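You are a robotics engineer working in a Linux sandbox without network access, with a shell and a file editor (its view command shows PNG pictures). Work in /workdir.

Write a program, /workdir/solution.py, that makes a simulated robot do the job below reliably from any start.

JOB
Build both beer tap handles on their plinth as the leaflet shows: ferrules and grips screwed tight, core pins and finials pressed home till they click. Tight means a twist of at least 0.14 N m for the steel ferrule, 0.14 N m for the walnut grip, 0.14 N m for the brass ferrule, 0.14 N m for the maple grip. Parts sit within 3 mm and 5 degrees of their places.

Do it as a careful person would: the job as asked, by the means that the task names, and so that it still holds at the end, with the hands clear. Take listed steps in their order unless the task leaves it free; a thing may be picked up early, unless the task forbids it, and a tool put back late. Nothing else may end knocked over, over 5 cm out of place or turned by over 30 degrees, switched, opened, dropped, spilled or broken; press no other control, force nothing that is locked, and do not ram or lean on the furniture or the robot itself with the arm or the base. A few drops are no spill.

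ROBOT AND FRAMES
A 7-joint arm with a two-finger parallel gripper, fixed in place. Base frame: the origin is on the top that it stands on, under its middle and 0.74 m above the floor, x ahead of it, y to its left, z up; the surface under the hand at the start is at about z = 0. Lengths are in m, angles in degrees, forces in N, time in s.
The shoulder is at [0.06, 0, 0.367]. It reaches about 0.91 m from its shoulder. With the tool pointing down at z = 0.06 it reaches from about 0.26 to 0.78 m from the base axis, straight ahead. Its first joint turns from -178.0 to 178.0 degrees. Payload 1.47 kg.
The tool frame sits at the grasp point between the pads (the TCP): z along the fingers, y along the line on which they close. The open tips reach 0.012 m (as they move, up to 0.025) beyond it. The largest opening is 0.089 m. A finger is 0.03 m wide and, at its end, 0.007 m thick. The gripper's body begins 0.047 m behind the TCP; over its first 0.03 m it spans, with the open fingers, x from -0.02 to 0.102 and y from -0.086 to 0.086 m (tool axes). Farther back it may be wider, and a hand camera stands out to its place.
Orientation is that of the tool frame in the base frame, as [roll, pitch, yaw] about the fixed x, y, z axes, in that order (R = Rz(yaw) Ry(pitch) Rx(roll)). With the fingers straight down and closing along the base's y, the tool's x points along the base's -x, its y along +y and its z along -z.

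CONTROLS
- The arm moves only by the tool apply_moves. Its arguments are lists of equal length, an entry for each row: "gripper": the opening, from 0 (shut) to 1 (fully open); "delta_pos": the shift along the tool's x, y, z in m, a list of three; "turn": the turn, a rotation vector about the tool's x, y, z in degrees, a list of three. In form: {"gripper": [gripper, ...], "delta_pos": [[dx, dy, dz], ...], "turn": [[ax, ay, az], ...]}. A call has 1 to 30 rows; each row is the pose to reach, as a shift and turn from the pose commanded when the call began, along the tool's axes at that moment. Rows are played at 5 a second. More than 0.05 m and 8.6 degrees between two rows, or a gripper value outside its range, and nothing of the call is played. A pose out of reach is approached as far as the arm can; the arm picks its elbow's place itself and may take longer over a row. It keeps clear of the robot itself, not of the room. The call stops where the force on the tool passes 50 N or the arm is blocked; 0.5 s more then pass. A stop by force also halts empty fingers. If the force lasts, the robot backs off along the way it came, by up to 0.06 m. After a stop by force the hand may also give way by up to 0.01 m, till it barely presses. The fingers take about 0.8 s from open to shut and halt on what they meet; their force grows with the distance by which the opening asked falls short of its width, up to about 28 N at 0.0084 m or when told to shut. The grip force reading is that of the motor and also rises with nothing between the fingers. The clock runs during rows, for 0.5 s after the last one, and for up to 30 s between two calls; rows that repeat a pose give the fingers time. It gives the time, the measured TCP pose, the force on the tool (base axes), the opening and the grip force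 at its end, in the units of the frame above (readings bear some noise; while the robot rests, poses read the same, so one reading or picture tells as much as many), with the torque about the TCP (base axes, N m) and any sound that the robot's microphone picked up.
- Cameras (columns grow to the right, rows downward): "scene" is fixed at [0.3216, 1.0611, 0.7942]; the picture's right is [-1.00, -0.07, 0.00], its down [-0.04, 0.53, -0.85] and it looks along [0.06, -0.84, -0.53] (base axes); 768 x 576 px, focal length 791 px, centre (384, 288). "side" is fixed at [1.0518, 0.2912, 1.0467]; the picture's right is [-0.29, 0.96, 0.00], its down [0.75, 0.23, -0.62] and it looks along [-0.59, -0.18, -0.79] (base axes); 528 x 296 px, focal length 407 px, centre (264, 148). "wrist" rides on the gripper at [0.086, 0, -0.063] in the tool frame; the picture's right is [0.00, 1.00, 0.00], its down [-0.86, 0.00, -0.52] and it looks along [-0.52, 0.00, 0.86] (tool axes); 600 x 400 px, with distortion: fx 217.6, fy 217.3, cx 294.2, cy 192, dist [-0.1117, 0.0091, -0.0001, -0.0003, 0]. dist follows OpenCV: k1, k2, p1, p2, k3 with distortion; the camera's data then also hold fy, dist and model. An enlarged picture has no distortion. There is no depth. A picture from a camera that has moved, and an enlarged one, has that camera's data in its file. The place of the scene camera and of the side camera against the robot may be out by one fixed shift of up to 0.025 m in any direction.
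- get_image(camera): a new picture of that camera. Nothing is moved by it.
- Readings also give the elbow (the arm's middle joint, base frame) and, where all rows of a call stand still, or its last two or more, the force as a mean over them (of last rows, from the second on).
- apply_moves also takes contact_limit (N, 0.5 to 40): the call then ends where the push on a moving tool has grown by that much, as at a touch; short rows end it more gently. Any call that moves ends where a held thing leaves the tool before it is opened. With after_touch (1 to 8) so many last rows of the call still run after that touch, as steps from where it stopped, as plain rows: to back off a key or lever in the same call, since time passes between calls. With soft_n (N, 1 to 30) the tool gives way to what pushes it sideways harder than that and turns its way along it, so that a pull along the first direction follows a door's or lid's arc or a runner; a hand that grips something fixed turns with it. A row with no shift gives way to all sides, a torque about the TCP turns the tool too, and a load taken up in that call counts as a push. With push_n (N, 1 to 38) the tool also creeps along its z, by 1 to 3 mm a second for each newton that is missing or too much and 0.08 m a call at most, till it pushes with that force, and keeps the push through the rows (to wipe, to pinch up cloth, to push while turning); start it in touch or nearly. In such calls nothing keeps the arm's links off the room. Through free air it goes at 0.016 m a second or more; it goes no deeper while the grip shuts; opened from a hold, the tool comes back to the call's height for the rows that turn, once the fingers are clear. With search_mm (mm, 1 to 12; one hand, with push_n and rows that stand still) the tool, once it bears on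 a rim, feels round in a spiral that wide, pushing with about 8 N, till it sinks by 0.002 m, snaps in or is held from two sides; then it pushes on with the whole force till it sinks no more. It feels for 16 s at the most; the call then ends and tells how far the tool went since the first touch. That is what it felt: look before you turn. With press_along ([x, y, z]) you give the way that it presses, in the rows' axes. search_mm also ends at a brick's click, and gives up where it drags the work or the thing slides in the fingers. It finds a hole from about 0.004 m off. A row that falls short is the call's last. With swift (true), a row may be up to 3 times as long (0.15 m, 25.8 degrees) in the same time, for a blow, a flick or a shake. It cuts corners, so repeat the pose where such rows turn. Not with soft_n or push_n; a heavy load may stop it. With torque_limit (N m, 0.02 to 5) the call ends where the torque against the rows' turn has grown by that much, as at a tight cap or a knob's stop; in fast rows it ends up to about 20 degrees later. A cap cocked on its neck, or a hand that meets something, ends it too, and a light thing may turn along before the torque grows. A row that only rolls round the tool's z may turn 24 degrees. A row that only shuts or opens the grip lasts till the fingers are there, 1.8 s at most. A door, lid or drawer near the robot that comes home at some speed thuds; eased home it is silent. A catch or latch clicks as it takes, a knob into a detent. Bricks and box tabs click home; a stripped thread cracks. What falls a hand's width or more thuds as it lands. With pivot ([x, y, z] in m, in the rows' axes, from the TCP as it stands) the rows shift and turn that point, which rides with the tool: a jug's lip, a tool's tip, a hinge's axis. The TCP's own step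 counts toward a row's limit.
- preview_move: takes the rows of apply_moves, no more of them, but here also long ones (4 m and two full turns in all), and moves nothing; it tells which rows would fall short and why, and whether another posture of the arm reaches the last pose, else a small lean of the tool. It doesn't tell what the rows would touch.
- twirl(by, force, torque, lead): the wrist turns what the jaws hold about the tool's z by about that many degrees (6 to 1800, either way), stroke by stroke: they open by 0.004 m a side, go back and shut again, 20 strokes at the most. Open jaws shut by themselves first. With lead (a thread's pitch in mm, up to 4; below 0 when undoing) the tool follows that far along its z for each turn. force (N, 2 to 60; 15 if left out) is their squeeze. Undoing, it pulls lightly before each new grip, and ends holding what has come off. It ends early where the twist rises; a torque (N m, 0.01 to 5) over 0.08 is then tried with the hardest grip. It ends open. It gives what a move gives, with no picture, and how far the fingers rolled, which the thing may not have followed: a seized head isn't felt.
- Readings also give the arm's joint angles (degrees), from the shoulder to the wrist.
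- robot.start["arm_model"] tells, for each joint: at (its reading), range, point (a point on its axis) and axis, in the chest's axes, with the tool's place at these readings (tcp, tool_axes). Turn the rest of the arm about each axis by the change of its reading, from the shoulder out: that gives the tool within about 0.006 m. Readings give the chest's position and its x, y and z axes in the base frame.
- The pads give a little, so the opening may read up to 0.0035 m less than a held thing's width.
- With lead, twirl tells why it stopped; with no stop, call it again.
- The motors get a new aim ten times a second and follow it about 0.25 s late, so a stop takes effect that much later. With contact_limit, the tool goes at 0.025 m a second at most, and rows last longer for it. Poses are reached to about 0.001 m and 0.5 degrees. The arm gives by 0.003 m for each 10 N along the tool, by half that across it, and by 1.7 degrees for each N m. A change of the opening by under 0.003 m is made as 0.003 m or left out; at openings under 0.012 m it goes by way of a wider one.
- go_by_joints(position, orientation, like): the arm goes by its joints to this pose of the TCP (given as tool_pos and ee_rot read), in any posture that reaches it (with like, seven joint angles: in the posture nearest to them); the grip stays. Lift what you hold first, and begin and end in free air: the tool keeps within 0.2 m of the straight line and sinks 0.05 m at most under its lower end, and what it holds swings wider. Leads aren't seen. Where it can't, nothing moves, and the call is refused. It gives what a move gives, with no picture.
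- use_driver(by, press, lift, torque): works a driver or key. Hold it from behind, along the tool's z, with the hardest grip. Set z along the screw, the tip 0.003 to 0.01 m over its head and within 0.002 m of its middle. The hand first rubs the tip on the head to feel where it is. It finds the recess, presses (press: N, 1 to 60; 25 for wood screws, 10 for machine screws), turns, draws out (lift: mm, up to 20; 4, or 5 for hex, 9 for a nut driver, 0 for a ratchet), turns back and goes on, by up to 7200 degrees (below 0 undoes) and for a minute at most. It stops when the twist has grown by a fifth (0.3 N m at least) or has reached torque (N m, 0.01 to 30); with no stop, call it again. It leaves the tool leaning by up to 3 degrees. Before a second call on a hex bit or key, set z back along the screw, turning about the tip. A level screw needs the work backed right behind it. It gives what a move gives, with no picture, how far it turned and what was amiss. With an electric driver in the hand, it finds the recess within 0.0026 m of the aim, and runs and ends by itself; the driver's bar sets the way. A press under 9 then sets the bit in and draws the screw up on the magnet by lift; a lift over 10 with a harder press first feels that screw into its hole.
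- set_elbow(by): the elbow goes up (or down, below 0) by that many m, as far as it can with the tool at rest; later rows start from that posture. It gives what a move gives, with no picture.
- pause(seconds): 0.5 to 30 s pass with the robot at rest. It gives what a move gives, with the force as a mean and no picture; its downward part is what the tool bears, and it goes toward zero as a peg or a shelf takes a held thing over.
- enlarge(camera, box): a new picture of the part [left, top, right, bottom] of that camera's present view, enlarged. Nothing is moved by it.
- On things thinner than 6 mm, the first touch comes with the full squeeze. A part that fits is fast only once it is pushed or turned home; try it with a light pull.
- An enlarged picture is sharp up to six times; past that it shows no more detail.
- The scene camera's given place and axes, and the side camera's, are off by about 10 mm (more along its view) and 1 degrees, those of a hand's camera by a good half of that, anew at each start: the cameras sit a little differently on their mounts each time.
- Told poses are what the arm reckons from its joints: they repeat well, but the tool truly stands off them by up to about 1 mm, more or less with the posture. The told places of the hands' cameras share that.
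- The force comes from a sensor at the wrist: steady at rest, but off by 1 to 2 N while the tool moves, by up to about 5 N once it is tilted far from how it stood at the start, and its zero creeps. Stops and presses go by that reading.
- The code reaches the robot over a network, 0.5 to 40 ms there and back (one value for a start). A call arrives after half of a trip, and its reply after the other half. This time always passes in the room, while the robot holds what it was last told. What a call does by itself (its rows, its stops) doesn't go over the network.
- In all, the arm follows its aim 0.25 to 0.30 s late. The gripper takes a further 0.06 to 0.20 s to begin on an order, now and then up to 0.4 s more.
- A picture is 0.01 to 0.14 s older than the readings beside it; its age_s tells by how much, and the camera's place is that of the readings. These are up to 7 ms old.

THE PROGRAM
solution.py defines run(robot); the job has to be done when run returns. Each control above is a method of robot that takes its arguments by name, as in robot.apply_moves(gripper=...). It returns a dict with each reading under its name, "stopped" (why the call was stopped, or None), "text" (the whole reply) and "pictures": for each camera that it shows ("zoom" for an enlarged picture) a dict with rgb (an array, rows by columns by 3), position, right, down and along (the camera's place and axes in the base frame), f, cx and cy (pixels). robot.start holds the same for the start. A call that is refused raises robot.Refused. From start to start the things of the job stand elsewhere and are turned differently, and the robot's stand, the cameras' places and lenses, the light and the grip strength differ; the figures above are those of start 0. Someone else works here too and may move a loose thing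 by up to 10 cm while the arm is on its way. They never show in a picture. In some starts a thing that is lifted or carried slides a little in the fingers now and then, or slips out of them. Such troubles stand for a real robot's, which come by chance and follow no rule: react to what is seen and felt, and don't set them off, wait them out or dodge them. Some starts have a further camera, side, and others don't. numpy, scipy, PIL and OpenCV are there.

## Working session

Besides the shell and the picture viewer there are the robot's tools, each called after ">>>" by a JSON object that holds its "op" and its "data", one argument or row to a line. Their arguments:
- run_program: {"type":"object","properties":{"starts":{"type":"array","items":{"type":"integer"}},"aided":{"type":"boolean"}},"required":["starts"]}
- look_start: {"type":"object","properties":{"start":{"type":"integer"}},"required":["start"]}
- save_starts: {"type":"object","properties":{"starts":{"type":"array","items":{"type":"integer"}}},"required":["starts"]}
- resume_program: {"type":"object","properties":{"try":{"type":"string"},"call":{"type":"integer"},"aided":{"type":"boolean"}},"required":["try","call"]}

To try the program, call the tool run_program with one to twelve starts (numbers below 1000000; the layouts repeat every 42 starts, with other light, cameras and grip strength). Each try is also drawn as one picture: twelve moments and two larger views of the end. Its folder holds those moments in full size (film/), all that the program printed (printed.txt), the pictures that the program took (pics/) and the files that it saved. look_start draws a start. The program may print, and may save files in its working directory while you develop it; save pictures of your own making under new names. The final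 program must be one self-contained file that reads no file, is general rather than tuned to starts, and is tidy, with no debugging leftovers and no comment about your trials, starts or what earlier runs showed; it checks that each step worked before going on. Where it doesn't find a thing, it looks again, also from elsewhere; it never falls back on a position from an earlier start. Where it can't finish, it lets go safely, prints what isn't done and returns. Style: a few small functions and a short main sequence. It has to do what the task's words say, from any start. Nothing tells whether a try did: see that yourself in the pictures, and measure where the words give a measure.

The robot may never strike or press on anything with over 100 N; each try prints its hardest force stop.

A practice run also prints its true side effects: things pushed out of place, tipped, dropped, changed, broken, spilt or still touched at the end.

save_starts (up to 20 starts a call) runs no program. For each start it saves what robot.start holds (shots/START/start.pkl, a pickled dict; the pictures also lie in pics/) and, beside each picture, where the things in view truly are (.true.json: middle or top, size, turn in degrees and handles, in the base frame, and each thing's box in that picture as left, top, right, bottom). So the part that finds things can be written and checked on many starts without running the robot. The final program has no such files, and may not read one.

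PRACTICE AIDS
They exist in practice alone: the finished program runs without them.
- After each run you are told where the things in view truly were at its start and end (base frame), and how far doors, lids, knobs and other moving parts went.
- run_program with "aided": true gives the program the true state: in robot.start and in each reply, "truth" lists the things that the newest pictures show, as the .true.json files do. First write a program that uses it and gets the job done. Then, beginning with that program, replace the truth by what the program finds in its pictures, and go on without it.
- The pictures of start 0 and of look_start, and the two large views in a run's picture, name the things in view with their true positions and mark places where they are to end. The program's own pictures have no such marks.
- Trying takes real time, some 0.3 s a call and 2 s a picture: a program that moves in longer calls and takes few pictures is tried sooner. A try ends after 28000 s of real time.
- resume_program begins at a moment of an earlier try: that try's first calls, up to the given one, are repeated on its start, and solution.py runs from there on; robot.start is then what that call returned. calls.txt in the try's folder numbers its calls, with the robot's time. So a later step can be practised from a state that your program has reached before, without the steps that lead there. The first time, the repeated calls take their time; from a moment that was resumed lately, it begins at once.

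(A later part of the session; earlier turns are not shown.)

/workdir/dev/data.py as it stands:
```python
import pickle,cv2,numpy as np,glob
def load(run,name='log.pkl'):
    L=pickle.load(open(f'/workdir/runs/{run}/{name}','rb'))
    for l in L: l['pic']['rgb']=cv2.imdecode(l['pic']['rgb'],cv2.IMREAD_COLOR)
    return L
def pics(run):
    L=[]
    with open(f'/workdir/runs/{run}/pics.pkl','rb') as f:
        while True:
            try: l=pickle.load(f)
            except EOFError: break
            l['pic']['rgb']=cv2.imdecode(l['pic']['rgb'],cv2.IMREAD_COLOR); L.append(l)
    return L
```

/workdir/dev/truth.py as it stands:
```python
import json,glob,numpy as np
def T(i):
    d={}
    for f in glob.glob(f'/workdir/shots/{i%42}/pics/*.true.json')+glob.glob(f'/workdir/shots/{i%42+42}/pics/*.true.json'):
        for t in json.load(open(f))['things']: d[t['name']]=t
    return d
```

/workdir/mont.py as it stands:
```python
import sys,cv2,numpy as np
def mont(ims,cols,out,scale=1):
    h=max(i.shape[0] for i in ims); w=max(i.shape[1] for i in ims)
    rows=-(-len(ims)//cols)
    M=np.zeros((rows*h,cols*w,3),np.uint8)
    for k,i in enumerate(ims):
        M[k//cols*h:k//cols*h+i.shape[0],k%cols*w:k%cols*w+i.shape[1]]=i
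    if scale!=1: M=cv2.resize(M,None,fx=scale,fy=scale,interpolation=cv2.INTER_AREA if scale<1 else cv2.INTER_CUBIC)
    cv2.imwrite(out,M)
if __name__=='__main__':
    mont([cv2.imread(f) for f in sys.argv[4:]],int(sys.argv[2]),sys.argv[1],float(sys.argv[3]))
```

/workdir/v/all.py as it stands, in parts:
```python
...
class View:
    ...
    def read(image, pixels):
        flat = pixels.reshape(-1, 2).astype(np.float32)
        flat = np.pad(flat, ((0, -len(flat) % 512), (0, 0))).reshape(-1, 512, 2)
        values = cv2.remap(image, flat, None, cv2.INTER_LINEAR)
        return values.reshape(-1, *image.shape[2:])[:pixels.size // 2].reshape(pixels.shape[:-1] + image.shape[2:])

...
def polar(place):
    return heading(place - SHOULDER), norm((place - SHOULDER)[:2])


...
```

```bash
cd /workdir && awk '$1>=684 && $1<=692' runs/026_start30/log.txt | cut -c1-330; echo; awk '$1>=496 && $1<=508' runs/026_start23/log.txt | cut -c1-330; awk '$1>=440 && $1<=520' runs/026_start23/events.txt | cut -c1-200
```

```text
684 take/survey_views/look PREVIEW row 1, 2, 3, 4, 5, 6, 7, 8, 9, 10, 11, 12, 13, 14, 15 (row 1: the arm would meet the robot's body; short by 0.004 m and 0.0 degrees; no clear posture reaches the last pose from here; it does with the 
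686 take/survey_views/look PREVIEW row 1, 2, 3, 4, 5, 6, 7, 8 (row 1: the arm would meet the robot's body; short by 0.005 m and 0.0 degrees; no clear posture reaches the last pose from here; it does with the tool turned by [23.0, -19.0
688 take/survey_views/look PREVIEW row 1, 2, 3, 4 (row 1: the arm would meet the robot's body; short by 0.005 m and 0.0 degrees; no clear posture reaches the last pose from here; it does with the tool turned by [12.0, -9.0, -2.0] degre
689 take/survey_views/look go_by_joints  [56, -33, 0, 140, 0, 65, 0] t 851.2 [-0.0185, 0.0747, 0.4911] [-167.8, -6.0, 153.9] F [0.3, 0.0, 1.5] Tz 0.01 q [77, -67, 6, 132, 18, 124, -66] w 0.0319 | stopped: the force on the tool passed its limit at 50 N (the readings are from after the stop) (hand on the robot's body)
690 take/survey_views/look mv3   t 852.0 [-0.0185, 0.0745, 0.4913] [-167.9, -5.9, 153.8] F [0.4, -0.8, 1.6] Tz 0.1 q [77, -67, 7, 132, 18, 124, -66] w 0.0319 | out of reach, approached as far as the arm can: row 1 (row 1: the arm would meet the robot's body; short by 0.031 m and 0.0 degrees)
691 take/survey_views/look go_by_joints  [75, -40, 0, 151, 0, 50, 0] t 852.7 [-0.0185, 0.0745, 0.4912] [-167.9, -5.9, 153.8] F [0.2, 0.4, 1.1] Tz 0.0 q [77, -67, 7, 132, 18, 124, -66] w 0.0319 | stopped: the arm was blocked (hand on the robot's body)
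692 take/survey_views/look mv3   t 853.6 [-0.0185, 0.0745, 0.4912] [-167.9, -5.9, 153.8] F [0.2, 0.3, 1.2] Tz 0.01 q [77, -67, 7, 132, 18, 124, -66] w 0.0319 | out of reach, approached as far as the arm can: row 1 (row 1: the arm would meet the robot's body; short by 0.031 m and 0.0 degrees)

496 enlarge make_room/inspect
497 make_room/take go_by_joints  [12, -12, 0, 165, 12, 49, 14] t 917.2 [0.2477, 0.0689, 0.1403] [179.8, 22.6, -12.3] F [-0.3, -0.2, -0.5] Tz -0.01 q [12, -12, 0, 165, 12, 49, 15] w 0.056 | 
499 make_room/take mv3   t 918.4 [0.1834, 0.0448, 0.0691] [-179.8, 22.4, -11.6] F [-0.3, 0.0, -0.5] Tz -0.01 q [14, -2, -1, 177, 21, 27, 4] w 0.0473 | 
500 enlarge make_room/take/still_there
501 make_room/take/close_on mv1   t 919.4 [0.1833, 0.045, 0.0694] [-179.8, 22.3, -11.5] F [-0.1, -0.2, -0.8] Tz -0.02 q [14, -2, 0, 177, 21, 27, 4] w 0.0473 | 
502 make_room/take/close_on mv16 {'contact_limit': 4}  t 923.2 [0.1653, 0.049, 0.0278] [-179.8, 22.4, -12.0] F [-0.2, -0.5, -0.6] Tz -0.03 q [11, 16, 12, 174, 48, 13, -14] w 0.0473 | 
503 make_room/take/close_on mv1   t 925.9 [0.1655, 0.0483, 0.0285] [-179.9, 22.5, -11.9] F [-0.2, -0.4, 0.0] Tz -0.01 q [11, 16, 12, 174, 47, 13, -13] w 0.0319 | stopped in row 1: the force on the tool passed its limit at 50 N (the readings are from after the stop)
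504 make_room/let_go mv1   t 927.0 [0.1654, 0.0483, 0.0284] [-179.9, 22.5, -11.9] F [-0.1, -0.2, -1.2] Tz -0.01 q [11, 16, 12, 174, 47, 13, -13] w 0.0476 | 
505 make_room/let_go mv4   t 928.4 [0.1654, 0.0477, 0.078] [-179.9, 22.4, -12.0] F [-0.3, -0.7, -0.6] Tz -0.05 q [14, -8, 1, 181, 21, 29, 6] w 0.0476 | out of reach, approached as far as the arm can: row 4 (row 4: the arm would meet the robot's body; short by 0.01 m and 0.0 degrees)
506 take mv4   t 959.7 [0.2417, 0.083, 0.17] [180.0, 22.5, -11.9] F [0.1, -0.4, -0.6] Tz -0.03 q [12, -20, 4, 164, 13, 56, 17] w 0.0507 | 
507 take go_by_joints  [78, 50, 0, 68, -13, 84, -30] t 963.1 [0.2386, 0.5546, 0.1701] [-179.8, 25.4, 110.9] F [-0.1, 0.1, -0.5] Tz -0.02 q [77, 50, 2, 67, -15, 84, -29] w 0.0507 | 
443 screwed z 52.3
451 on handle off [0.2 0.2 0. ] brass ferrule at [256.4  79.1  42.4] tilt 0 sc 0.72 m 0.71 err [-0.6  1.1 -0.6] tt 0
451 DONE brass ferrule t=820.1
454 grasp hop cone cost 0.9 fits 1 pitch -7 w 41+16 tilt -7 side 0 roll -56 in hand [-0.  0. 16.]
466 set down [-0.0126  0.4021  0.0211] tool [-180.0, 7.4, 100.2]
496 inspect hop cone: hop cone at [-13.6 404.5  21. ] tilt 0 sc 0.70 m 0.70 err [-0.6  1.5  0. ] tt 0
499 grasp blue collar cost 3.9 fits 0 pitch -22 w 32+16 tilt -22 side 0 roll -37 in hand [-2.  0. 25.]
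503   ! make_room/take/close_on apply_moves  stopped in row 1: the force on the tool passed its limit at 50 N (the readings are from after the stop)
503 TROUBLE in close_on the arm met something
503 TROUBLE in take the arm met something
505   ! make_room/let_go apply_moves  out of reach, approached as far as the arm can: row 4 (row 4: the arm would meet the robot's body; short by 0.01 m and 0.0 degrees)
505 room made t=928.4
509 grasp walnut grip cost 2.1 fits 0 pitch 60 w 34+16 tilt -25 side 0 roll 40 in hand [-16.   0.  28.]
```

```bash
cd /workdir && grep -i "brass pin" runs/024_start6/events.txt | cut -c1-200 | tail -8; echo; awk '$1>=660 && $1<=689' runs/026_start30/log.txt | cut -c1-300; echo; awk '$1>=1100 && $1<=1165' runs/026_start6/log.txt | cut -c1-290
```

```text
1451 inspect brass pin: brass pin at [ 280.2 -147.1    3.1] tilt 92 sc 0.44 m -0.56 err [ -53.8 -506.1   -1.9] tt 90
1457 inspect brass pin: brass pin at [495.4  28.9  38.9] tilt 46 sc 0.31 m -0.30 err [ 161.4 -330.1   33.9] tt 90
1463 inspect brass pin: brass pin at [334.5 -79.6   4.3] tilt 89 sc 0.42 m -0.11 err [   0.5 -438.6   -0.7] tt 90
1466 grasp brass pin cost 4.3 fits 1 pitch 82 w 10+16 tilt -4 side 0 roll -115 in hand [-35.   0.  26.]
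1485 seated brass pin foot 101.2
1578 on handle off [1.3 0.5 9.1] brass pin at [ 237.  -125.9  150.1] tilt 0 sc 0.54 m 0.68 err [-1.   0.1 -1.9] tt 179
1615 on handle off [ 0.7 -0.8 -0.9] brass pin at [ 236.4 -127.2  140.1] tilt 0 sc 0.48 m 0.63 err [-0.6 -0.2 -1.9] tt 179
1615 DONE brass pin t=2760.3

660 take/survey_views/look PREVIEW row 9, 10, 11, 12, 13 (row 9: the arm would meet the robot's body; short by 0.012 m and 2.0 degrees; another posture of the arm reaches the last pose)
663 take/survey_views/look mv7   t 845.9 [-0.2019, 0.1477, 0.3849] [-179.9, -0.7, 150.8] F [0.6, 0.4, 0.6] Tz 0.0 q [90, -53, 41, 137, 32, 88, -34] w 0.0319 | 
665 take/survey_views/look PREVIEW row 2, 3, 4, 5, 6, 7, 8, 9, 10, 11, 12, 13 (row 2: the arm would meet the robot's body; short by 0.006 m and 1.0 degrees; another posture of the arm reaches the last pose)
667 take/survey_views/look PREVIEW row 4, 5, 6, 7 (row 4: the arm would meet the robot's body; short by 0.011 m and 2.0 degrees; no clear posture reaches the last pose from here; it does with the tool turned by [-10.0, -11.0, 0.0] degr
669 take/survey_views/look PREVIEW row 4 (row 4: the arm would meet the robot's body; short by 0.008 m and 1.0 degrees; no clear posture reaches the last pose from here; it does with the tool turned by [12.0, -9.0, -1.0] degrees about 
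671 take/survey_views/look PREVIEW row 5, 6, 7, 8, 9, 10, 11, 12, 13, 14, 15, 16 (row 5: the arm would meet the robot's body; short by 0.007 m and 1.0 degrees; another posture of the arm reaches the last pose)
673 take/survey_views/look PREVIEW row 5, 6, 7, 8 (row 5: the arm would meet the robot's body; short by 0.007 m and 1.0 degrees; no clear posture reaches the last pose from here; it does with the tool turned by [1.0, -15.0, 0.0] degree
676 take/survey_views/look mv4   t 848.5 [-0.1965, 0.1846, 0.4208] [-177.3, -3.2, 145.1] F [0.1, 0.4, 0.9] Tz 0.0 q [50, -74, 43, 127, 50, 114, -56] w 0.0319 | 
678 take/survey_views/look PREVIEW row 1, 2, 3, 4, 5, 6, 7, 8, 9, 10, 11, 12, 13, 14, 15, 16, 17, 18, 19 (row 1: the arm would meet the robot's body; short by 0.003 m and 0.0 degrees; no clear posture reaches the last pose from here; i
680 take/survey_views/look PREVIEW row 1, 2, 3, 4, 5, 6, 7, 8, 9, 10 (row 1: the arm would meet the robot's body; short by 0.003 m and 0.0 degrees; no clear posture reaches the last pose from here; it does with the tool turned by [23.0
682 take/survey_views/look PREVIEW row 1, 2, 3, 4, 5, 6, 7, 8, 9, 10, 11, 12, 13, 14, 15, 16, 17, 18, 19, 20, 21, 22, 23, 24, 25, 26, 27, 28, 29 (row 1: the arm would meet the robot's body; short by 0.004 m and 0.0 degrees; another pos
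684 take/survey_views/look PREVIEW row 1, 2, 3, 4, 5, 6, 7, 8, 9, 10, 11, 12, 13, 14, 15 (row 1: the arm would meet the robot's body; short by 0.004 m and 0.0 degrees; no clear posture reaches the last pose from here; it does with the 
686 take/survey_views/look PREVIEW row 1, 2, 3, 4, 5, 6, 7, 8 (row 1: the arm would meet the robot's body; short by 0.005 m and 0.0 degrees; no clear posture reaches the last pose from here; it does with the tool turned by [23.0, -19.0
688 take/survey_views/look PREVIEW row 1, 2, 3, 4 (row 1: the arm would meet the robot's body; short by 0.005 m and 0.0 degrees; no clear posture reaches the last pose from here; it does with the tool turned by [12.0, -9.0, -2.0] degre
689 take/survey_views/look go_by_joints  [56, -33, 0, 140, 0, 65, 0] t 851.2 [-0.0185, 0.0747, 0.4911] [-167.8, -6.0, 153.9] F [0.3, 0.0, 1.5] Tz 0.01 q [77, -67, 6, 132, 18, 124, -66] w 0.0319 | stopped: the force on the tool passed its limit at 50 N (the readings are from after the stop) (hand on 

1100 seat mv18   t 2011.5 [0.2357, -0.1263, 0.2593] [-179.8, 0.2, 84.3] F [0.2, 0.0, 0.3] Tz 0.02 q [-75, -64, 38, 166, 34, 75, -151] w 0.036 | 
1101 seat PREVIEW row 2 (row 2: the arm would meet the robot's body; short by 0.056 m and 0.0 degrees; another posture of the arm reaches the last pose)
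1103 seat PREVIEW row 18, 19, 20, 21, 22, 23, 24, 25, 26 (row 18: the arm would meet the robot's body; short by 0.0 m and 149.0 degrees; another posture of the arm reaches the last pose)
1106 seat mv20   t 2016.3 [0.2301, -0.1219, 0.2802] [179.7, -1.4, -19.7] F [-0.1, -0.1, 0.3] Tz 0.01 q [-96, -85, 45, 163, 46, 96, -64] w 0.036 | 
1107 seat mv6   t 2018.1 [0.2298, -0.1215, 0.2802] [-179.6, -1.1, -50.8] F [0.0, 0.0, 0.0] Tz 0.03 q [-103, -91, 47, 162, 50, 103, -38] w 0.036 | 
1110 seat mv20   t 2023.1 [0.2094, -0.1208, 0.3044] [-178.2, 2.6, -145.2] F [0.0, -0.5, 0.1] Tz 0.02 q [-96, -84, 36, 162, 39, 98, 60] w 0.036 | 
1111 seat mv9   t 2025.5 [0.2356, -0.1259, 0.2599] [179.8, 0.0, 173.8] F [-0.2, -0.2, 0.0] Tz 0.02 q [-103, -90, 52, 163, 54, 101, 97] w 0.036 | 
1112 seat PREVIEW row 2 (row 2: the arm would meet the robot's body; short by 0.059 m and 0.0 degrees; another posture of the arm reaches the last pose)
1114 seat PREVIEW row 13, 14, 15, 16, 17, 18, 19, 20 (row 13: the arm would meet the robot's body; short by 0.002 m and 151.0 degrees; another posture of the arm reaches the last pose)
1117 seat mv20   t 2030.2 [0.2209, -0.1036, 0.3063] [-177.3, -2.0, -86.3] F [0.0, 0.0, 0.1] Tz 0.01 q [-77, -79, 31, 164, 32, 90, 17] w 0.036 | 
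1118 seat mv10   t 2032.8 [0.2139, -0.1062, 0.3112] [-179.0, -3.3, -36.7] F [0.3, -0.3, 0.0] Tz 0.02 q [-74, -77, 27, 164, 28, 89, -31] w 0.036 | 
1120 seat PREVIEW row 18 (row 18: the arm would meet the robot's body; short by 0.005 m and 6.0 degrees; another posture of the arm reaches the last pose)
1123 seat mv18   t 2037.0 [0.2118, -0.1196, 0.3037] [178.1, -2.8, 37.8] F [0.0, -0.3, 0.6] Tz 0.01 q [-76, -72, 26, 165, 28, 85, -107] w 0.036 | 
1125 seat PREVIEW row 17 (row 17: the arm would meet the robot's body; short by 0.009 m and 6.0 degrees; another posture of the arm reaches the last pose)
1128 seat mv9   t 2039.4 [0.2112, -0.1248, 0.297] [177.9, -1.0, 75.2] F [0.0, -0.5, 0.1] Tz 0.02 q [-76, -70, 27, 165, 28, 84, -145] w 0.036 | 
1130 seat PREVIEW row 15, 16, 17 (row 15: the arm would meet the robot's body; short by 0.004 m and 2.0 degrees; another posture of the arm reaches the last pose)
1131 seat mv1   t 2040.3 [0.2148, -0.1268, 0.297] [177.9, -0.9, 75.1] F [0.1, -0.2, -0.2] Tz 0.03 q [-76, -69, 28, 164, 28, 83, -144] w 0.036 | 
1134 seat mv18   t 2044.5 [0.236, -0.1268, 0.2599] [179.8, -0.3, 24.7] F [0.0, -0.2, 0.0] Tz 0.02 q [-87, -73, 45, 165, 44, 84, -101] w 0.036 | 
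1135 seat PREVIEW row 2 (row 2: the arm would meet the robot's body; short by 0.068 m and 0.0 degrees; another posture of the arm reaches the last pose)
1138 seat mv20   t 2049.2 [0.2336, -0.1254, 0.2657] [179.9, -0.5, 52.6] F [0.2, 0.0, 0.3] Tz 0.02 q [-80, -68, 40, 165, 37, 80, -124] w 0.036 | 
1139 seat mv1   t 2050.0 [0.236, -0.1268, 0.2602] [180.0, 0.1, 54.2] F [-0.2, -0.1, 0.2] Tz 0.02 q [-80, -67, 41, 166, 38, 78, -124] w 0.036 | 
1140 seat PREVIEW row 2 (row 2: the arm would meet the robot's body; short by 0.063 m and 0.0 degrees; another posture of the arm reaches the last pose)
1142 set_down PREVIEW row 21, 22 (row 21: the arm would meet the robot's body; short by 0.036 m and 1.0 degrees; another posture of the arm reaches the last pose)
1145 set_down mv20   t 2055.6 [0.3924, 0.0408, 0.2654] [-177.5, -6.6, 56.1] F [0.1, -0.3, 0.2] Tz 0.02 q [-72, -60, 63, 146, 58, 83, -99] w 0.036 | 
1146 set_down mv2   t 2056.6 [0.4015, 0.065, 0.2594] [-176.8, -6.8, 55.3] F [0.2, -0.2, -0.1] Tz 0.02 q [-72, -61, 66, 144, 61, 83, -95] w 0.036 | 
1149 set_down mv20   t 2061.2 [0.414, 0.2105, 0.3099] [-171.4, -14.0, 51.4] F [0.0, -0.3, -0.2] Tz 0.02 q [-66, -66, 65, 133, 72, 96, -76] w 0.036 | 
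1150 set_down mv20   t 2066.5 [0.3591, 0.3419, 0.1189] [-176.6, -1.3, 50.6] F [0.2, -0.1, 0.6] Tz 0.02 q [-59, -115, 79, 127, 108, 115, -50] w 0.036 | out of reach, approached as far as the arm can: row 19 (row 19: the arm would meet the robot's body; short by 0.016 m and 1.0 degrees)
1151 set_down mv1   t 2067.2 [0.3583, 0.3428, 0.118] [-176.6, -1.3, 50.6] F [0.1, -0.3, 0.3] Tz 0.01 q [-59, -115, 79, 127, 108, 115, -50] w 0.036 | out of reach, approached as far as the arm can: row 1 (row 1: the arm would meet the robot's body; short by 0.046 m and 4.0 degrees)
1152 set_down go_by_joints  [52, 25, 0, 132, 0, 23, 30] t 2072.5 [0.3369, 0.3558, 0.0801] [-179.8, -0.1, 22.2] F [0.1, 0.3, 0.2] Tz 0.01 q [52, 24, 0, 132, 0, 23, 30] w 0.036 | 
1154 set_down mv1   t 2073.5 [0.337, 0.3559, 0.0657] [179.6, 0.0, 22.2] F [0.2, -0.3, 0.4] Tz 0.01 q [52, 27, 0, 132, -1, 21, 31] w 0.036 | 
1155 set_down mv18 {'contact_limit': 3}  t 2077.7 [0.3365, 0.3554, 0.0307] [179.6, 0.0, 22.2] F [0.0, -0.9, 1.4] Tz 0.03 q [52, 33, 0, 130, -1, 17, 31] w 0.036 | 
1156 set_down/let_go mv1   t 2078.8 [0.3363, 0.3554, 0.0294] [179.6, 0.0, 22.2] F [0.3, -0.1, 0.3] Tz 0.02 q [52, 33, 0, 130, -1, 17, 31] w 0.0519 | 
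1157 set_down/let_go mv4   t 2080.2 [0.3361, 0.3549, 0.0893] [179.7, 0.0, 22.2] F [-0.1, -0.6, -0.1] Tz 0.01 q [52, 23, 0, 133, -1, 24, 31] w 0.0519 | 
1158 seen_on_handle/look go_by_joints  [16, -39, 0, 153, 0, 72, 0] t 2082.3 [0.3039, 0.0691, 0.3107] [180.0, 4.8, 16.0] F [-0.1, -0.6, 0.3] Tz 0.01 q [16, -40, 0, 153, 0, 72, 0] w 0.0519 | 
1159 enlarge seen_on_handle
1160 seen_on_handle/look go_by_joints  [-55, -35, 0, 150, 0, 70, 0] t 2084.5 [0.2142, -0.2243, 0.3112] [-179.8, 5.1, -55.4] F [0.0, -0.2, 0.3] Tz 0.02 q [-55, -35, -1, 150, 0, 70, 0] w 0.0519 | 
1161 enlarge seen_on_handle
1162 seen_on_handle/look go_by_joints  [-20, -33, 0, 148, 0, 69, 0] t 2086.1 [0.3252, -0.0949, 0.3114] [179.8, 4.9, -19.7] F [0.3, -0.2, 0.1] Tz 0.02 q [-19, -33, 0, 148, 0, 69, 0] w 0.0519 | 
1163 enlarge seen_on_handle
1164 take/inspect/look go_by_joints  [29, -33, 0, 156, 0, 42, 0] t 2088.2 [0.3646, 0.1713, 0.297] [179.8, -14.3, 29.2] F [0.1, -0.4, -0.3] Tz 0.03 q [29, -33, 1, 156, 0, 42, 0] w 0.0519 | 
1165 enlarge take/inspect
```

```bash
cd /workdir && awk '$1>=486 && $1<=533' runs/026_start6/log.txt | cut -c1-250; cat dev/p5.py | head -40
```

```text
486 take mv5   t 1179.9 [0.2978, 0.0284, 0.1017] [-179.9, 7.2, -157.9] F [-0.1, -0.2, -0.8] Tz 0.0 q [-45, 12, 62, 156, 139, -15, 34] w 0.0099 | 
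487 seat mv4   t 1181.5 [0.2974, 0.0283, 0.2302] [-179.9, 7.3, -158.0] F [-0.1, -0.2, -1.1] Tz 0.0 q [-116, 23, 134, 149, 156, -42, 14] w 0.0099 | 
490 seat mv20   t 1186.1 [0.4938, 0.2236, 0.2205] [155.4, 45.2, -145.2] F [-0.3, -0.1, -0.9] Tz -0.02 q [-56, 56, 85, 124, 132, -19, 4] w 0.0099 | 
491 seat mv20   t 1190.7 [0.2571, 0.1623, 0.1283] [132.5, -17.4, -99.0] F [0.7, 0.4, 0.2] Tz 0.03 q [-19, 80, 67, 107, 143, -83, -3] w 0.0099 | 
492 seat mv11   t 1193.5 [0.3191, -0.0328, 0.23] [179.2, -82.8, -116.2] F [0.5, 0.3, 0.6] Tz -0.05 q [26, 54, 0, 112, 143, -95, -9] w 0.0099 | 
494 seat mv1   t 1194.2 [0.319, -0.0334, 0.1963] [-178.8, -82.3, -118.2] F [0.6, 0.5, 0.9] Tz -0.04 q [26, 59, 1, 109, 143, -92, -7] w 0.0099 | 
495 seat mv19 {'contact_limit': 3}  t 1198.8 [0.3202, -0.0334, 0.1698] [179.6, -82.8, -116.6] F [0.8, 0.0, 1.9] Tz -0.08 q [26, 64, 1, 105, 143, -92, -6] w 0.0099 | stopped in row 19: contact
496 seat mv1   t 1199.6 [0.3195, -0.0334, 0.1698] [-176.5, -82.3, -120.4] F [2.7, -0.8, 1.9] Tz -0.01 q [26, 64, 1, 106, 143, -91, -5] w 0.0099 | 
497 seat mv4 {'contact_limit': 4}  t 1200.7 [0.3195, -0.0338, 0.169] [-177.3, -82.2, -119.8] F [2.7, 0.4, -0.2] Tz -0.04 q [25, 64, 1, 105, 143, -91, -6] w 0.0099 | stopped in row 3: contact
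498 let_go mv1   t 1201.9 [0.3185, -0.0336, 0.1691] [177.7, -82.5, -114.9] F [0.4, 0.1, 1.5] Tz -0.05 q [25, 64, 1, 105, 143, -92, -6] w 0.0261 | 
499 let_go mv4   t 1203.3 [0.3184, -0.0342, 0.2291] [177.9, -82.4, -115.0] F [0.6, 0.3, 1.4] Tz -0.08 q [25, 53, 1, 112, 143, -94, -8] w 0.0261 | 
500 regrip mv1   t 1204.1 [0.3188, -0.0343, 0.2603] [177.5, -82.4, -114.7] F [0.5, 0.5, 1.1] Tz -0.04 q [29, 48, -4, 114, 144, -95, -13] w 0.0261 | 
501 regrip go_by_joints  [-12, -41, 0, 163, 0, 58, 0] t 1208.0 [0.3086, -0.0531, 0.2594] [179.8, -0.1, -12.2] F [0.0, 0.0, 0.1] Tz -0.01 q [-12, -41, 0, 163, 0, 58, 0] w 0.0261 | 
503 regrip mv2   t 1209.0 [0.3094, -0.0532, 0.218] [-179.9, 0.2, -11.6] F [0.1, 0.1, 0.2] Tz -0.01 q [-12, -35, 0, 167, 0, 48, 0] w 0.0261 | 
504 regrip/close_on mv1   t 1209.7 [0.3094, -0.0532, 0.2175] [-179.9, 0.2, -11.7] F [0.0, 0.1, 0.2] Tz -0.01 q [-12, -35, 0, 167, 0, 48, 0] w 0.0261 | 
505 regrip/close_on mv16 {'contact_limit': 4}  t 1213.5 [0.3099, -0.0529, 0.1721] [-179.9, 0.2, -12.2] F [0.2, 0.2, 0.0] Tz 0.0 q [-12, -26, 0, 171, 0, 36, 0] w 0.0261 | 
506 regrip/close_on mv1   t 1214.7 [0.3099, -0.0529, 0.1721] [180.0, 0.2, -12.2] F [0.2, -0.1, 0.1] Tz 0.0 q [-12, -26, 0, 171, 0, 36, 0] w 0.0099 | 
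507 press mv1   t 1215.5 [0.3096, -0.0529, 0.1721] [-180.0, -0.2, -12.2] F [-0.9, 0.1, 2.9] Tz -0.01 q [-12, -26, 0, 171, 0, 35, 0] w 0.0099 | 
508 press mv1   t 1216.2 [0.3103, -0.0535, 0.1715] [-179.9, 0.0, -12.2] F [-1.0, 0.4, 5.1] Tz 0.0 q [-12, -26, 0, 171, 0, 35, 0] w 0.0099 | 
509 press mv1   t 1217.0 [0.3101, -0.0533, 0.1703] [-179.9, -0.2, -12.1] F [0.0, 0.1, 3.5] Tz 0.0 q [-12, -26, 0, 171, 0, 35, 0] w 0.0099 | 
510 press mv1   t 1217.8 [0.3102, -0.0533, 0.1685] [180.0, -0.2, -12.2] F [-0.4, -0.7, 3.5] Tz 0.0 q [-12, -25, 0, 171, 0, 34, 0] w 0.0099 | 
511 press mv1   t 1218.5 [0.3103, -0.053, 0.1674] [179.9, 0.1, -12.2] F [0.4, 0.2, 4.5] Tz -0.01 q [-12, -25, 0, 171, 0, 34, 0] w 0.0099 | 
512 press mv1   t 1219.3 [0.3103, -0.0531, 0.1669] [180.0, 0.0, -12.2] F [-0.1, 0.4, 5.7] Tz 0.0 q [-12, -25, 0, 171, 0, 34, 0] w 0.0099 | 
513 press mv1   t 1220.1 [0.3102, -0.0537, 0.1668] [-179.8, 0.0, -12.1] F [0.3, 2.4, 6.3] Tz 0.0 q [-12, -25, -1, 171, 0, 34, 0] w 0.0099 | 
514 press mv1   t 1220.8 [0.31, -0.0535, 0.1664] [-179.9, -0.2, -12.2] F [0.7, 1.3, 8.2] Tz 0.0 q [-12, -25, 0, 171, 0, 34, 0] w 0.0099 | 
515 press mv1   t 1221.6 [0.31, -0.0536, 0.1659] [180.0, -0.2, -12.2] F [0.2, 1.2, 9.8] Tz 0.0 q [-12, -25, 0, 171, 0, 33, 0] w 0.0099 | 
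516 press mv1   t 1222.5 [0.3104, -0.0529, 0.1653] [179.7, 0.1, -12.2] F [-0.3, -0.5, 12.1] Tz 0.01 q [-12, -24, 0, 171, 0, 33, 1] w 0.0099 | 
517 press mv1   t 1223.2 [0.3102, -0.0533, 0.1649] [180.0, -0.1, -12.2] F [-0.4, 0.4, 13.8] Tz 0.0 q [-12, -24, 0, 171, 0, 33, 0] w 0.0099 | 
518 press mv1   t 1224.0 [0.3102, -0.0536, 0.165] [-179.9, -0.1, -12.2] F [-0.4, 1.3, 14.4] Tz 0.0 q [-12, -24, 0, 171, 0, 33, 0] w 0.0099 | 
519 press mv1   t 1224.8 [0.3097, -0.0533, 0.163] [-180.0, -0.3, -12.2] F [1.2, -0.1, 11.7] Tz 0.0 q [-12, -24, 0, 172, 0, 32, 0] w 0.0099 | 
520 press mv1   t 1225.5 [0.3103, -0.0529, 0.1614] [179.7, 0.3, -12.2] F [1.4, -2.0, 11.4] Tz 0.0 q [-12, -23, 0, 171, 0, 32, 1] w 0.0099 | heard: snap
521 press mv1   t 1226.3 [0.3092, -0.053, 0.1612] [179.9, -0.1, -12.2] F [2.7, -1.1, 6.4] Tz 0.0 q [-12, -24, 0, 172, 0, 32, 0] w 0.0099 | 
522 press mv1   t 1227.1 [0.3091, -0.0531, 0.1611] [180.0, 0.1, -12.2] F [2.8, 0.2, 2.7] Tz 0.0 q [-12, -24, 0, 171, 0, 32, 0] w 0.0099 | 
523 press mv1   t 1227.9 [0.3088, -0.0531, 0.1611] [-179.9, 0.1, -12.2] F [3.7, 0.3, 0.4] Tz 0.0 q [-12, -24, 0, 171, 0, 32, 0] w 0.0099 | 
524 press mv1   t 1228.6 [0.3089, -0.0532, 0.1611] [-179.9, 0.3, -12.2] F [2.6, 0.4, 1.8] Tz 0.0 q [-12, -23, 0, 171, 0, 32, 0] w 0.0099 | 
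525 let_go mv1   t 1229.8 [0.3075, -0.0533, 0.1598] [-179.6, 0.7, -12.2] F [0.3, 0.1, 0.4] Tz 0.0 q [-12, -23, -1, 171, 0, 33, 0] w 0.0261 | 
526 let_go mv4   t 1231.2 [0.3071, -0.0531, 0.2195] [-179.6, 0.7, -12.2] F [-0.1, 0.2, -0.1] Tz 0.0 q [-12, -36, -1, 167, 0, 49, 0] w 0.0261 | 
527 seen_on_handle/look mv2   t 1232.3 [0.3081, -0.0528, 0.2609] [-179.6, 0.6, -12.2] F [0.2, 0.2, 0.0] Tz 0.0 q [-12, -41, -1, 163, 0, 59, 0] w 0.0261 | 
528 seen_on_handle/look go_by_joints  [5, -40, 0, 149, 0, 76, 0] t 1233.4 [0.3125, 0.0205, 0.3352] [179.7, 4.9, 4.6] F [-0.2, 0.2, 0.2] Tz -0.01 q [4, -40, 0, 149, 0, 76, 0] w 0.0261 | 
529 enlarge seen_on_handle
530 seen_on_handle/look go_by_joints  [-55, -40, 0, 149, 0, 76, 0] t 1235.4 [0.2044, -0.2088, 0.3358] [-179.7, 5.1, -55.2] F [0.1, 0.2, 0.2] Tz 0.0 q [-54, -40, -1, 149, 0, 76, 0] w 0.0261 | 
531 enlarge seen_on_handle
532 seen_on_handle/look go_by_joints  [-23, -24, 0, 138, 0, 71, 0] t 1237.1 [0.3601, -0.1292, 0.3356] [179.8, 4.9, -23.1] F [0.0, -0.1, 0.2] Tz -0.01 q [-24, -24, 0, 138, 0, 71, 0] w 0.0261 | 
533 enlarge seen_on_handle
from lib import *
def last(run,name,nmax=9999,k=3,tag='inspect'):
    "the last inspection views that show the part near their middle"
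    A=[l for l in pics(run) if tag in l['tag'] and l['n']<=nmax]; out=[]
    for l in A[::-1]:
        u=[u for u in l['truth'] or [] if u['name']==tn(name)]
        if u:
            v=mkviews([l],l['mount'].copy(),[l['tag']])[0]; P=np.array(u[0]['centre'])
            if norm(v.project(P)-v.size/2)<110: v.P=P; v.u=u[0]; out.append(v)
        if len(out)==k: break
    return out
def crop(v,P,h,n=300):
    px=v.project(P); h=h/v.pixel_size(P); s=n/2/h
    return cv2.warpAffine(v.rgb[...,::-1],np.array([[s,0,n/2-px[0]*s],[0,s,n/2-px[1]*s]]),(n,n),flags=cv2.INTER_CUBIC)
if __name__=='__main__':
    ims=[crop(v,v.P,.08,400) for v in last('023_start14','maple grip')]+[crop(v,v.P,.07,400) for v in last('023_start9','brass ferrule',450)]
    mont(ims,3,'v/a.png')
```

```bash
cd /workdir && grep -h REFUSED runs/02[46]_start*/log.txt | sed -E 's/^[^ ]+ go_by_joints REFUSED//; s/[0-9.]+/N/g' | sort | uniq -c | sort -rn | head; for s in 5 6 14 21 23 28 30; do echo $s $(grep -c REFUSED runs/026_start$s/log.txt) $(grep -c " go_by_joints " runs/026_start$s/log.txt); done; grep -n "" runs/026_start30/log.txt | awk -F'[: ]' '$2>=640 && $2<=664 {f=1} $2>664 && $2+0==$2 {f=0} f' | cut -c1-260
```

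```text
    600  it found no way there; nothing moved
5 24 207
6 87 456
14 2 194
21 31 272
23 31 298
28 15 199
30 110 348
672:640 enlarge take/inspect
673:## inspect brass ferrule: brass ferrule at [173.4 416.7  27. ] tilt 64 sc 0.25 m -0.08 err [-203.6  197.7    8. ] tt 0
674:641 take/inspect/look go_by_joints  [56, -28, 0, 158, 0, 29, 0] t 816.5 [0.2744, 0.3168, 0.2903] [-179.9, -21.6, 56.1] F [0.2, 0.9, -0.6] Tz -0.02 q [56, -28, 0, 158, 1, 29, -1] w 0.0319 | 
675:642 enlarge take/inspect
676:643 take/inspect/look go_by_joints  [24, 13, 0, 100, 0, 70, 0] t 818.5 [0.5387, 0.2132, 0.3223] [179.9, 3.7, 23.9] F [-0.2, 0.5, 0.8] Tz 0.02 q [25, 13, -1, 100, 0, 70, 0] w 0.0319 | 
677:644 enlarge take/inspect
678:645 take/inspect/look go_by_joints  [43, 24, 0, 84, 0, 77, 0] t 820.0 [0.4793, 0.3902, 0.3243] [-180.0, 5.0, 42.6] F [0.2, 0.3, 1.1] Tz -0.01 q [42, 24, 1, 84, 0, 76, 0] w 0.0319 | 
679:646 enlarge take/inspect
680:## inspect brass ferrule: brass ferrule at [471.1 309.4  29.9] tilt 23 sc 0.32 m 0.22 err [94.1 90.4 10.9] tt 0
681:647 take/inspect/look go_by_joints  [42, 45, 0, 51, 0, 89, 0] t 825.5 [0.542, 0.4318, 0.3246] [-180.0, 5.0, 42.1] F [0.2, 0.5, 1.0] Tz 0.0 q [41, 45, 1, 51, -1, 89, 0] w 0.0319 | 
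682:648 enlarge take/inspect
683:649 take/inspect/look go_by_joints  [51, -34, 0, 164, 0, 25, 0] t 829.5 [0.2874, 0.2856, 0.2864] [-180.0, -25.0, 51.2] F [0.4, 1.1, -0.6] Tz -0.02 q [50, -34, 2, 164, 2, 25, -1] w 0.0319 | 
684:650 enlarge take/inspect
685:651 take/inspect/look go_by_joints  [25, -3, 0, 129, 0, 41, 0] t 831.1 [0.5029, 0.2057, 0.2995] [-180.0, -12.7, 25.1] F [0.3, 0.6, -0.2] Tz -0.01 q [26, -3, -1, 129, 0, 41, 0] w 0.0319 | 
686:652 enlarge take/inspect
687:## inspect brass ferrule: brass ferrule at [484.1 383.3  17.6] tilt 0 sc 0.49 m 0.00 err [107.1 164.3  -1.4] tt 0
688:## stock taken t=831.1 missing ['brass ferrule']
689:653 take/survey_views/look go_by_joints  [20, -41, 0, 139, 0, 86, 0] t 836.8 [0.2984, 0.0872, 0.3947] [-179.9, 4.7, 20.3] F [0.4, 0.5, 0.7] Tz 0.0 q [20, -41, 0, 140, 0, 86, 0] w 0.0319 | 
690:654 enlarge take/survey_views
691:655 take/survey_views/look go_by_joints  [109, -27, 0, 131, 0, 82, 0] t 839.4 [-0.0441, 0.3013, 0.395] [179.7, 4.8, 109.1] F [0.1, 0.6, 0.6] Tz 0.0 q [106, -27, 3, 131, 1, 81, -1] w 0.0319 | 
692:656 enlarge take/survey_views
693:657 take/survey_views/look go_by_joints  [178, -41, 0, 139, 0, 86, 0] t 842.4 [-0.1936, 0.0101, 0.3953] [179.9, 4.9, 177.7] F [0.4, 0.6, 0.2] Tz 0.0 q [171, -41, 5, 140, 3, 86, -3] w 0.0319 | 
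694:658 enlarge take/survey_views
695:take/survey_views/look go_by_joints REFUSED it found no way there; nothing moved
696:660 take/survey_views/look PREVIEW row 9, 10, 11, 12, 13 (row 9: the arm would meet the robot's body; short by 0.012 m and 2.0 degrees; another posture of the arm reaches the last pose)
697:take/survey_views/look go_by_joints REFUSED it found no way there; nothing moved
698:663 take/survey_views/look mv7   t 845.9 [-0.2019, 0.1477, 0.3849] [-179.9, -0.7, 150.8] F [0.6, 0.4, 0.6] Tz 0.0 q [90, -53, 41, 137, 32, 88, -34] w 0.0319 | 
699:take/survey_views/look go_by_joints REFUSED it found no way there; nothing moved
```

```bash
cd /workdir && grep -n "" runs/026_start6/log.txt | awk -F'[: ]' '$2>=1076 && $2<=1100 && $2+0==$2 {f=1} $2>1101 && $2+0==$2 {f=0} f' | cut -c1-260; echo; grep -n "" runs/026_start6/log.txt | awk -F'[: ]' '$2>=474 && $2<=490 && $2+0==$2 {f=1} $2>490 && $2+0==$2 {f=0} f' | cut -c1-260
```

```text
1139:1076 seat mv19   t 1983.0 [0.2358, -0.1266, 0.2601] [180.0, -0.1, -6.0] F [0.0, 0.0, 0.2] Tz 0.01 q [-75, -64, 37, 166, 34, 75, -60] w 0.036 | 
1140:1077 seat PREVIEW row 2 (row 2: the arm would meet the robot's body; short by 0.054 m and 0.0 degrees; another posture of the arm reaches the last pose)
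1141:seat go_by_joints REFUSED it found no way there; nothing moved
1142:1080 seat mv19   t 1987.5 [0.236, -0.1267, 0.2596] [-180.0, 0.2, -95.6] F [0.1, -0.2, 0.3] Tz 0.01 q [-94, -80, 49, 164, 48, 91, 14] w 0.036 | 
1143:1081 seat PREVIEW row 2 (row 2: the arm would meet the robot's body; short by 0.068 m and 0.0 degrees; another posture of the arm reaches the last pose)
1144:seat go_by_joints REFUSED it found no way there; nothing moved
1145:1084 seat mv20   t 1992.3 [0.226, -0.1254, 0.2814] [-178.7, 0.7, -121.1] F [0.0, -0.3, 0.0] Tz 0.02 q [-100, -86, 45, 162, 47, 98, 34] w 0.036 | 
1146:1085 seat mv4   t 1993.6 [0.235, -0.1269, 0.2598] [180.0, -0.1, -126.2] F [0.1, -0.1, 0.2] Tz 0.01 q [-100, -86, 52, 163, 52, 97, 40] w 0.036 | 
1147:1086 seat PREVIEW row 2 (row 2: the arm would meet the robot's body; short by 0.069 m and 0.0 degrees; another posture of the arm reaches the last pose)
1148:seat go_by_joints REFUSED it found no way there; nothing moved
1149:1089 seat mv20   t 1998.7 [0.22, -0.1221, 0.2912] [-179.0, 1.8, -149.5] F [0.1, -0.2, 0.2] Tz 0.01 q [-97, -84, 41, 163, 43, 97, 64] w 0.036 | 
1150:1090 seat mv6   t 2000.4 [0.2355, -0.1268, 0.26] [179.9, 0.2, -155.7] F [0.0, -0.2, 0.2] Tz 0.01 q [-98, -84, 51, 163, 51, 95, 70] w 0.036 | 
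1151:1091 seat PREVIEW row 2 (row 2: the arm would meet the robot's body; short by 0.068 m and 0.0 degrees; another posture of the arm reaches the last pose)
1152:seat go_by_joints REFUSED it found no way there; nothing moved
1153:1093 seat PREVIEW row 21, 22, 23, 24, 25, 26, 27 (row 21: the arm would meet the robot's body; short by 0.001 m and 108.0 degrees; another posture of the arm reaches the last pose)
1154:seat go_by_joints REFUSED it found no way there; nothing moved
1155:1096 seat mv20   t 2005.2 [0.2221, -0.1087, 0.3021] [-178.3, -2.3, -70.7] F [0.1, -0.3, 0.0] Tz 0.02 q [-76, -76, 31, 164, 32, 88, 2] w 0.036 | 
1156:1097 seat mv8   t 2007.3 [0.2183, -0.1107, 0.3055] [-178.9, -3.0, -36.4] F [0.5, -0.1, 0.2] Tz 0.01 q [-74, -75, 28, 165, 29, 86, -31] w 0.036 | 
1157:seat go_by_joints REFUSED it found no way there; nothing moved
1158:1100 seat mv18   t 2011.5 [0.2357, -0.1263, 0.2593] [-179.8, 0.2, 84.3] F [0.2, 0.0, 0.3] Tz 0.02 q [-75, -64, 38, 166, 34, 75, -151] w 0.036 | 
1159:1101 seat PREVIEW row 2 (row 2: the arm would meet the robot's body; short by 0.056 m and 0.0 degrees; another posture of the arm reaches the last pose)
1160:seat go_by_joints REFUSED it found no way there; nothing moved

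507:474 enlarge take/inspect
508:475 take/inspect/look go_by_joints  [-25, -41, 0, 151, 0, 73, 0] t 1154.6 [0.2917, -0.1064, 0.3226] [-179.9, 4.0, -24.6] F [0.6, -0.5, 0.4] Tz 0.0 q [-24, -41, 0, 152, 0, 73, 0] w 0.0159 | 
509:476 enlarge take/inspect
510:477 take/inspect/look go_by_joints  [49, -40, 0, 151, 0, 74, 0] t 1156.9 [0.2265, 0.1907, 0.3243] [179.8, 5.2, 48.8] F [0.1, -0.1, 0.3] Tz 0.0 q [48, -40, 1, 151, 0, 74, 0] w 0.0159 | 
511:478 enlarge take/inspect
512:## inspect steel pin: steel pin at [317.5  36.8   4.9] tilt 90 sc 0.34 m 0.41 err [-0.5 -1.2 -0.1] tt 90
513:## stock taken t=1156.9 missing []
514:479 take go_by_joints  [7, -20, 0, 177, 7, 16, 158] t 1169.3 [0.318, 0.0307, 0.1401] [179.9, 7.4, -157.7] F [0.1, 0.1, 0.2] Tz -0.01 q [6, -20, 2, 177, 9, 16, 156] w 0.0159 | 
515:481 take mv2   t 1171.2 [0.2981, 0.028, 0.0714] [180.0, 7.8, -157.4] F [0.1, 0.0, -0.1] Tz -0.01 q [19, 9, 4, 163, 112, -1, 69] w 0.0261 | 
516:## grasp steel pin cost 5.9 fits 1 pitch 82 w 10+8 tilt -8 side 0 roll -165 in hand [-13.   0.  24.]
517:482 enlarge take/still_there
518:483 take/close_on mv1   t 1172.3 [0.2978, 0.0282, 0.0709] [180.0, 7.7, -157.4] F [0.0, 0.2, 0.3] Tz -0.01 q [20, 10, 4, 162, 112, -1, 69] w 0.018 | 
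519:484 take/close_on mv15 {'contact_limit': 4}  t 1176.5 [0.3024, 0.0308, 0.0271] [-180.0, 7.6, -157.4] F [-0.3, 0.0, 0.5] Tz 0.0 q [34, 23, -12, 154, 134, 7, 45] w 0.018 | stopped in row 15: contact
520:485 take/close_on mv1   t 1177.7 [0.3024, 0.0308, 0.027] [-180.0, 7.6, -157.4] F [-0.3, -0.1, 0.3] Tz 0.0 q [34, 23, -13, 154, 134, 7, 45] w 0.0099 | 
521:486 take mv5   t 1179.9 [0.2978, 0.0284, 0.1017] [-179.9, 7.2, -157.9] F [-0.1, -0.2, -0.8] Tz 0.0 q [-45, 12, 62, 156, 139, -15, 34] w 0.0099 | 
522:## MODE lying pin: planned top heading -158 true 22 -> WRONG
523:487 seat mv4   t 1181.5 [0.2974, 0.0283, 0.2302] [-179.9, 7.3, -158.0] F [-0.1, -0.2, -1.1] Tz 0.0 q [-116, 23, 134, 149, 156, -42, 14] w 0.0099 | 
524:seat go_by_joints REFUSED it found no way there; nothing moved
525:490 seat mv20   t 1186.1 [0.4938, 0.2236, 0.2205] [155.4, 45.2, -145.2] F [-0.3, -0.1, -0.9] Tz -0.02 q [-56, 56, 85, 124, 132, -19, 4] w 0.0099 | 
```

```bash
cd /workdir && grep -n "" runs/026_start6/log.txt | awk -F'[: ]' '$2>=1056 && $2<=1076 && $2+0==$2 {f=1} $2>1076 && $2+0==$2 {f=0} f' | cut -c1-260; python3 - <<'E'
import sys; sys.path.insert(0,'dev')
exec(open('dev/lib.py').read())
from truth import T
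B=[]
for i in range(42):
    t=T(i); 
    b=[(round(polar(np.array(u['centre']))[0]),round(polar(np.array(u['centre']))[1],2)) for u in (t.values() if isinstance(t,dict) else t) if 'centre' in u and 'leaflet' not in u['name']]
    B.append((min(b),max(b),i))
print(sorted(B)[:5]); print(sorted(B,key=lambda x:x[1])[-8:])
E
ls shots/30/pics shots/6/pics
```

```text
1120:1056 seen_on_handle/look go_by_joints  [-55, -39, 0, 153, 0, 72, 0] t 1953.3 [0.2045, -0.2088, 0.3109] [-179.9, 5.1, -55.3] F [0.4, -0.3, 0.2] Tz 0.0 q [-55, -39, 0, 152, 0, 72, 0] w 0.0513 | 
1121:1057 enlarge seen_on_handle
1122:## on handle off [ 0.  -0.3 -0.6] red collar at [309.3 -53.4 115.4] tilt 0 sc 0.70 m 0.68 err [-0.7 -0.4 -0.6] tt 0
1123:## DONE red collar t=1953.3
1124:1058 take go_by_joints  [-85, 6, 0, 162, -1, 12, -12] t 1959.8 [0.0894, -0.3051, 0.0882] [-180.0, 0.1, -71.8] F [0.3, -0.2, 0.3] Tz 0.01 q [-80, 6, -4, 162, 2, 12, -14] w 0.0513 | 
1125:## grasp black collar cost 1.2 fits 1 pitch 0 w 36+16 tilt 0 side 0 roll 12 in hand [ 0.  0. 25.]
1126:1060 enlarge take/still_there
1127:1061 take/close_on mv1   t 1960.8 [0.0897, -0.3052, 0.0884] [-180.0, 0.0, -71.8] F [0.2, -0.3, 0.3] Tz 0.01 q [-80, 6, -4, 162, 2, 12, -14] w 0.0513 | 
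1128:1062 take/close_on mv16 {'contact_limit': 4}  t 1964.6 [0.0905, -0.3051, 0.0429] [-180.0, 0.1, -72.3] F [0.1, -0.3, 0.2] Tz 0.01 q [-84, 18, 0, 160, 0, 2, -12] w 0.0513 | 
1129:1063 take/close_on mv1   t 1966.5 [0.0905, -0.3051, 0.0428] [-180.0, 0.0, -72.3] F [0.1, -0.3, 0.3] Tz 0.0 q [-84, 18, 0, 160, 0, 2, -12] w 0.036 | 
1130:1064 take mv6   t 1968.3 [0.0895, -0.3037, 0.1181] [180.0, -0.1, -71.8] F [0.2, -0.2, 0.1] Tz 0.0 q [-84, -2, -1, 163, 0, 20, -12] w 0.036 | 
1131:1065 seat mv4   t 1969.8 [0.0899, -0.3043, 0.26] [180.0, 0.0, -71.8] F [0.2, -0.2, 0.1] Tz 0.0 q [-84, -28, 0, 155, 0, 53, -12] w 0.036 | 
1132:seat go_by_joints REFUSED it found no way there; nothing moved
1133:1068 seat mv18   t 1974.2 [0.2351, -0.1276, 0.2598] [179.9, 0.0, -36.1] F [0.2, -0.4, 0.2] Tz 0.01 q [-75, -64, 37, 166, 34, 75, -30] w 0.036 | 
1134:1069 seat PREVIEW row 2 (row 2: the arm would meet the robot's body; short by 0.059 m and 0.0 degrees; another posture of the arm reaches the last pose)
1135:seat go_by_joints REFUSED it found no way there; nothing moved
1136:1072 seat mv17   t 1978.5 [0.2365, -0.1269, 0.2601] [180.0, -0.1, -65.6] F [0.2, 0.1, 0.3] Tz 0.01 q [-81, -68, 42, 166, 39, 79, -6] w 0.036 | 
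1137:1073 seat PREVIEW row 2 (row 2: the arm would meet the robot's body; short by 0.062 m and 0.0 degrees; another posture of the arm reaches the last pose)
1138:seat go_by_joints REFUSED it found no way there; nothing moved
1139:1076 seat mv19   t 1983.0 [0.2358, -0.1266, 0.2601] [180.0, -0.1, -6.0] F [0.0, 0.0, 0.2] Tz 0.01 q [-75, -64, 37, 166, 34, 75, -60] w 0.036 | 
[((-125, np.float64(0.38)), (20, np.float64(0.18)), 12), ((-123, np.float64(0.32)), (27, np.float64(0.25)), 28), ((-111, np.float64(0.5)), (-13, np.float64(0.48)), 25), ((-106, np.float64(0.38)), (28, np.float64(0.34)), 40), ((-97, np.float64(0.33)), (41, np.float64(0.3)), 5)]
[((-47, np.float64(0.23)), (83, np.float64(0.49)), 7), ((-5, np.float64(0.34)), (83, np.float64(0.56)), 19), ((-12, np.float64(0.3)), (84, np.float64(0.49)), 24), ((21, np.float64(0.78)), (87, np.float64(0.39)), 30), ((16, np.float64(0.57)), (89, np.float64(0.36)), 16), ((-20, np.float64(0.38)), (90, np.float64(0.37)), 15), ((-13, np.float64(0.35)), (94, np.float64(0.37)), 2), ((8, np.float64(0.2)), (122, np.float64(0.32)), 10)]
shots/30/pics:
000_scene.json
000_scene.png
000_scene.true.json
000_side.json
000_side.png
000_side.true.json
000_wrist.json
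000_wrist.png
000_wrist.true.json

shots/6/pics:
000_scene.json
000_scene.png
000_scene.true.json
000_side.json
000_side.png
000_side.true.json
000_wrist.json
000_wrist.png
000_wrist.true.json
```

```bash
cd /workdir && python3 - <<'E'
import sys; sys.path.insert(0,'dev')
exec(open('dev/lib.py').read())
ims=[cv2.imread(f'shots/{i}/pics/000_scene.png') for i in (6,10,30,12)]
mont(ims,2,'v/a.png')
E
```

```text
(no output)
```

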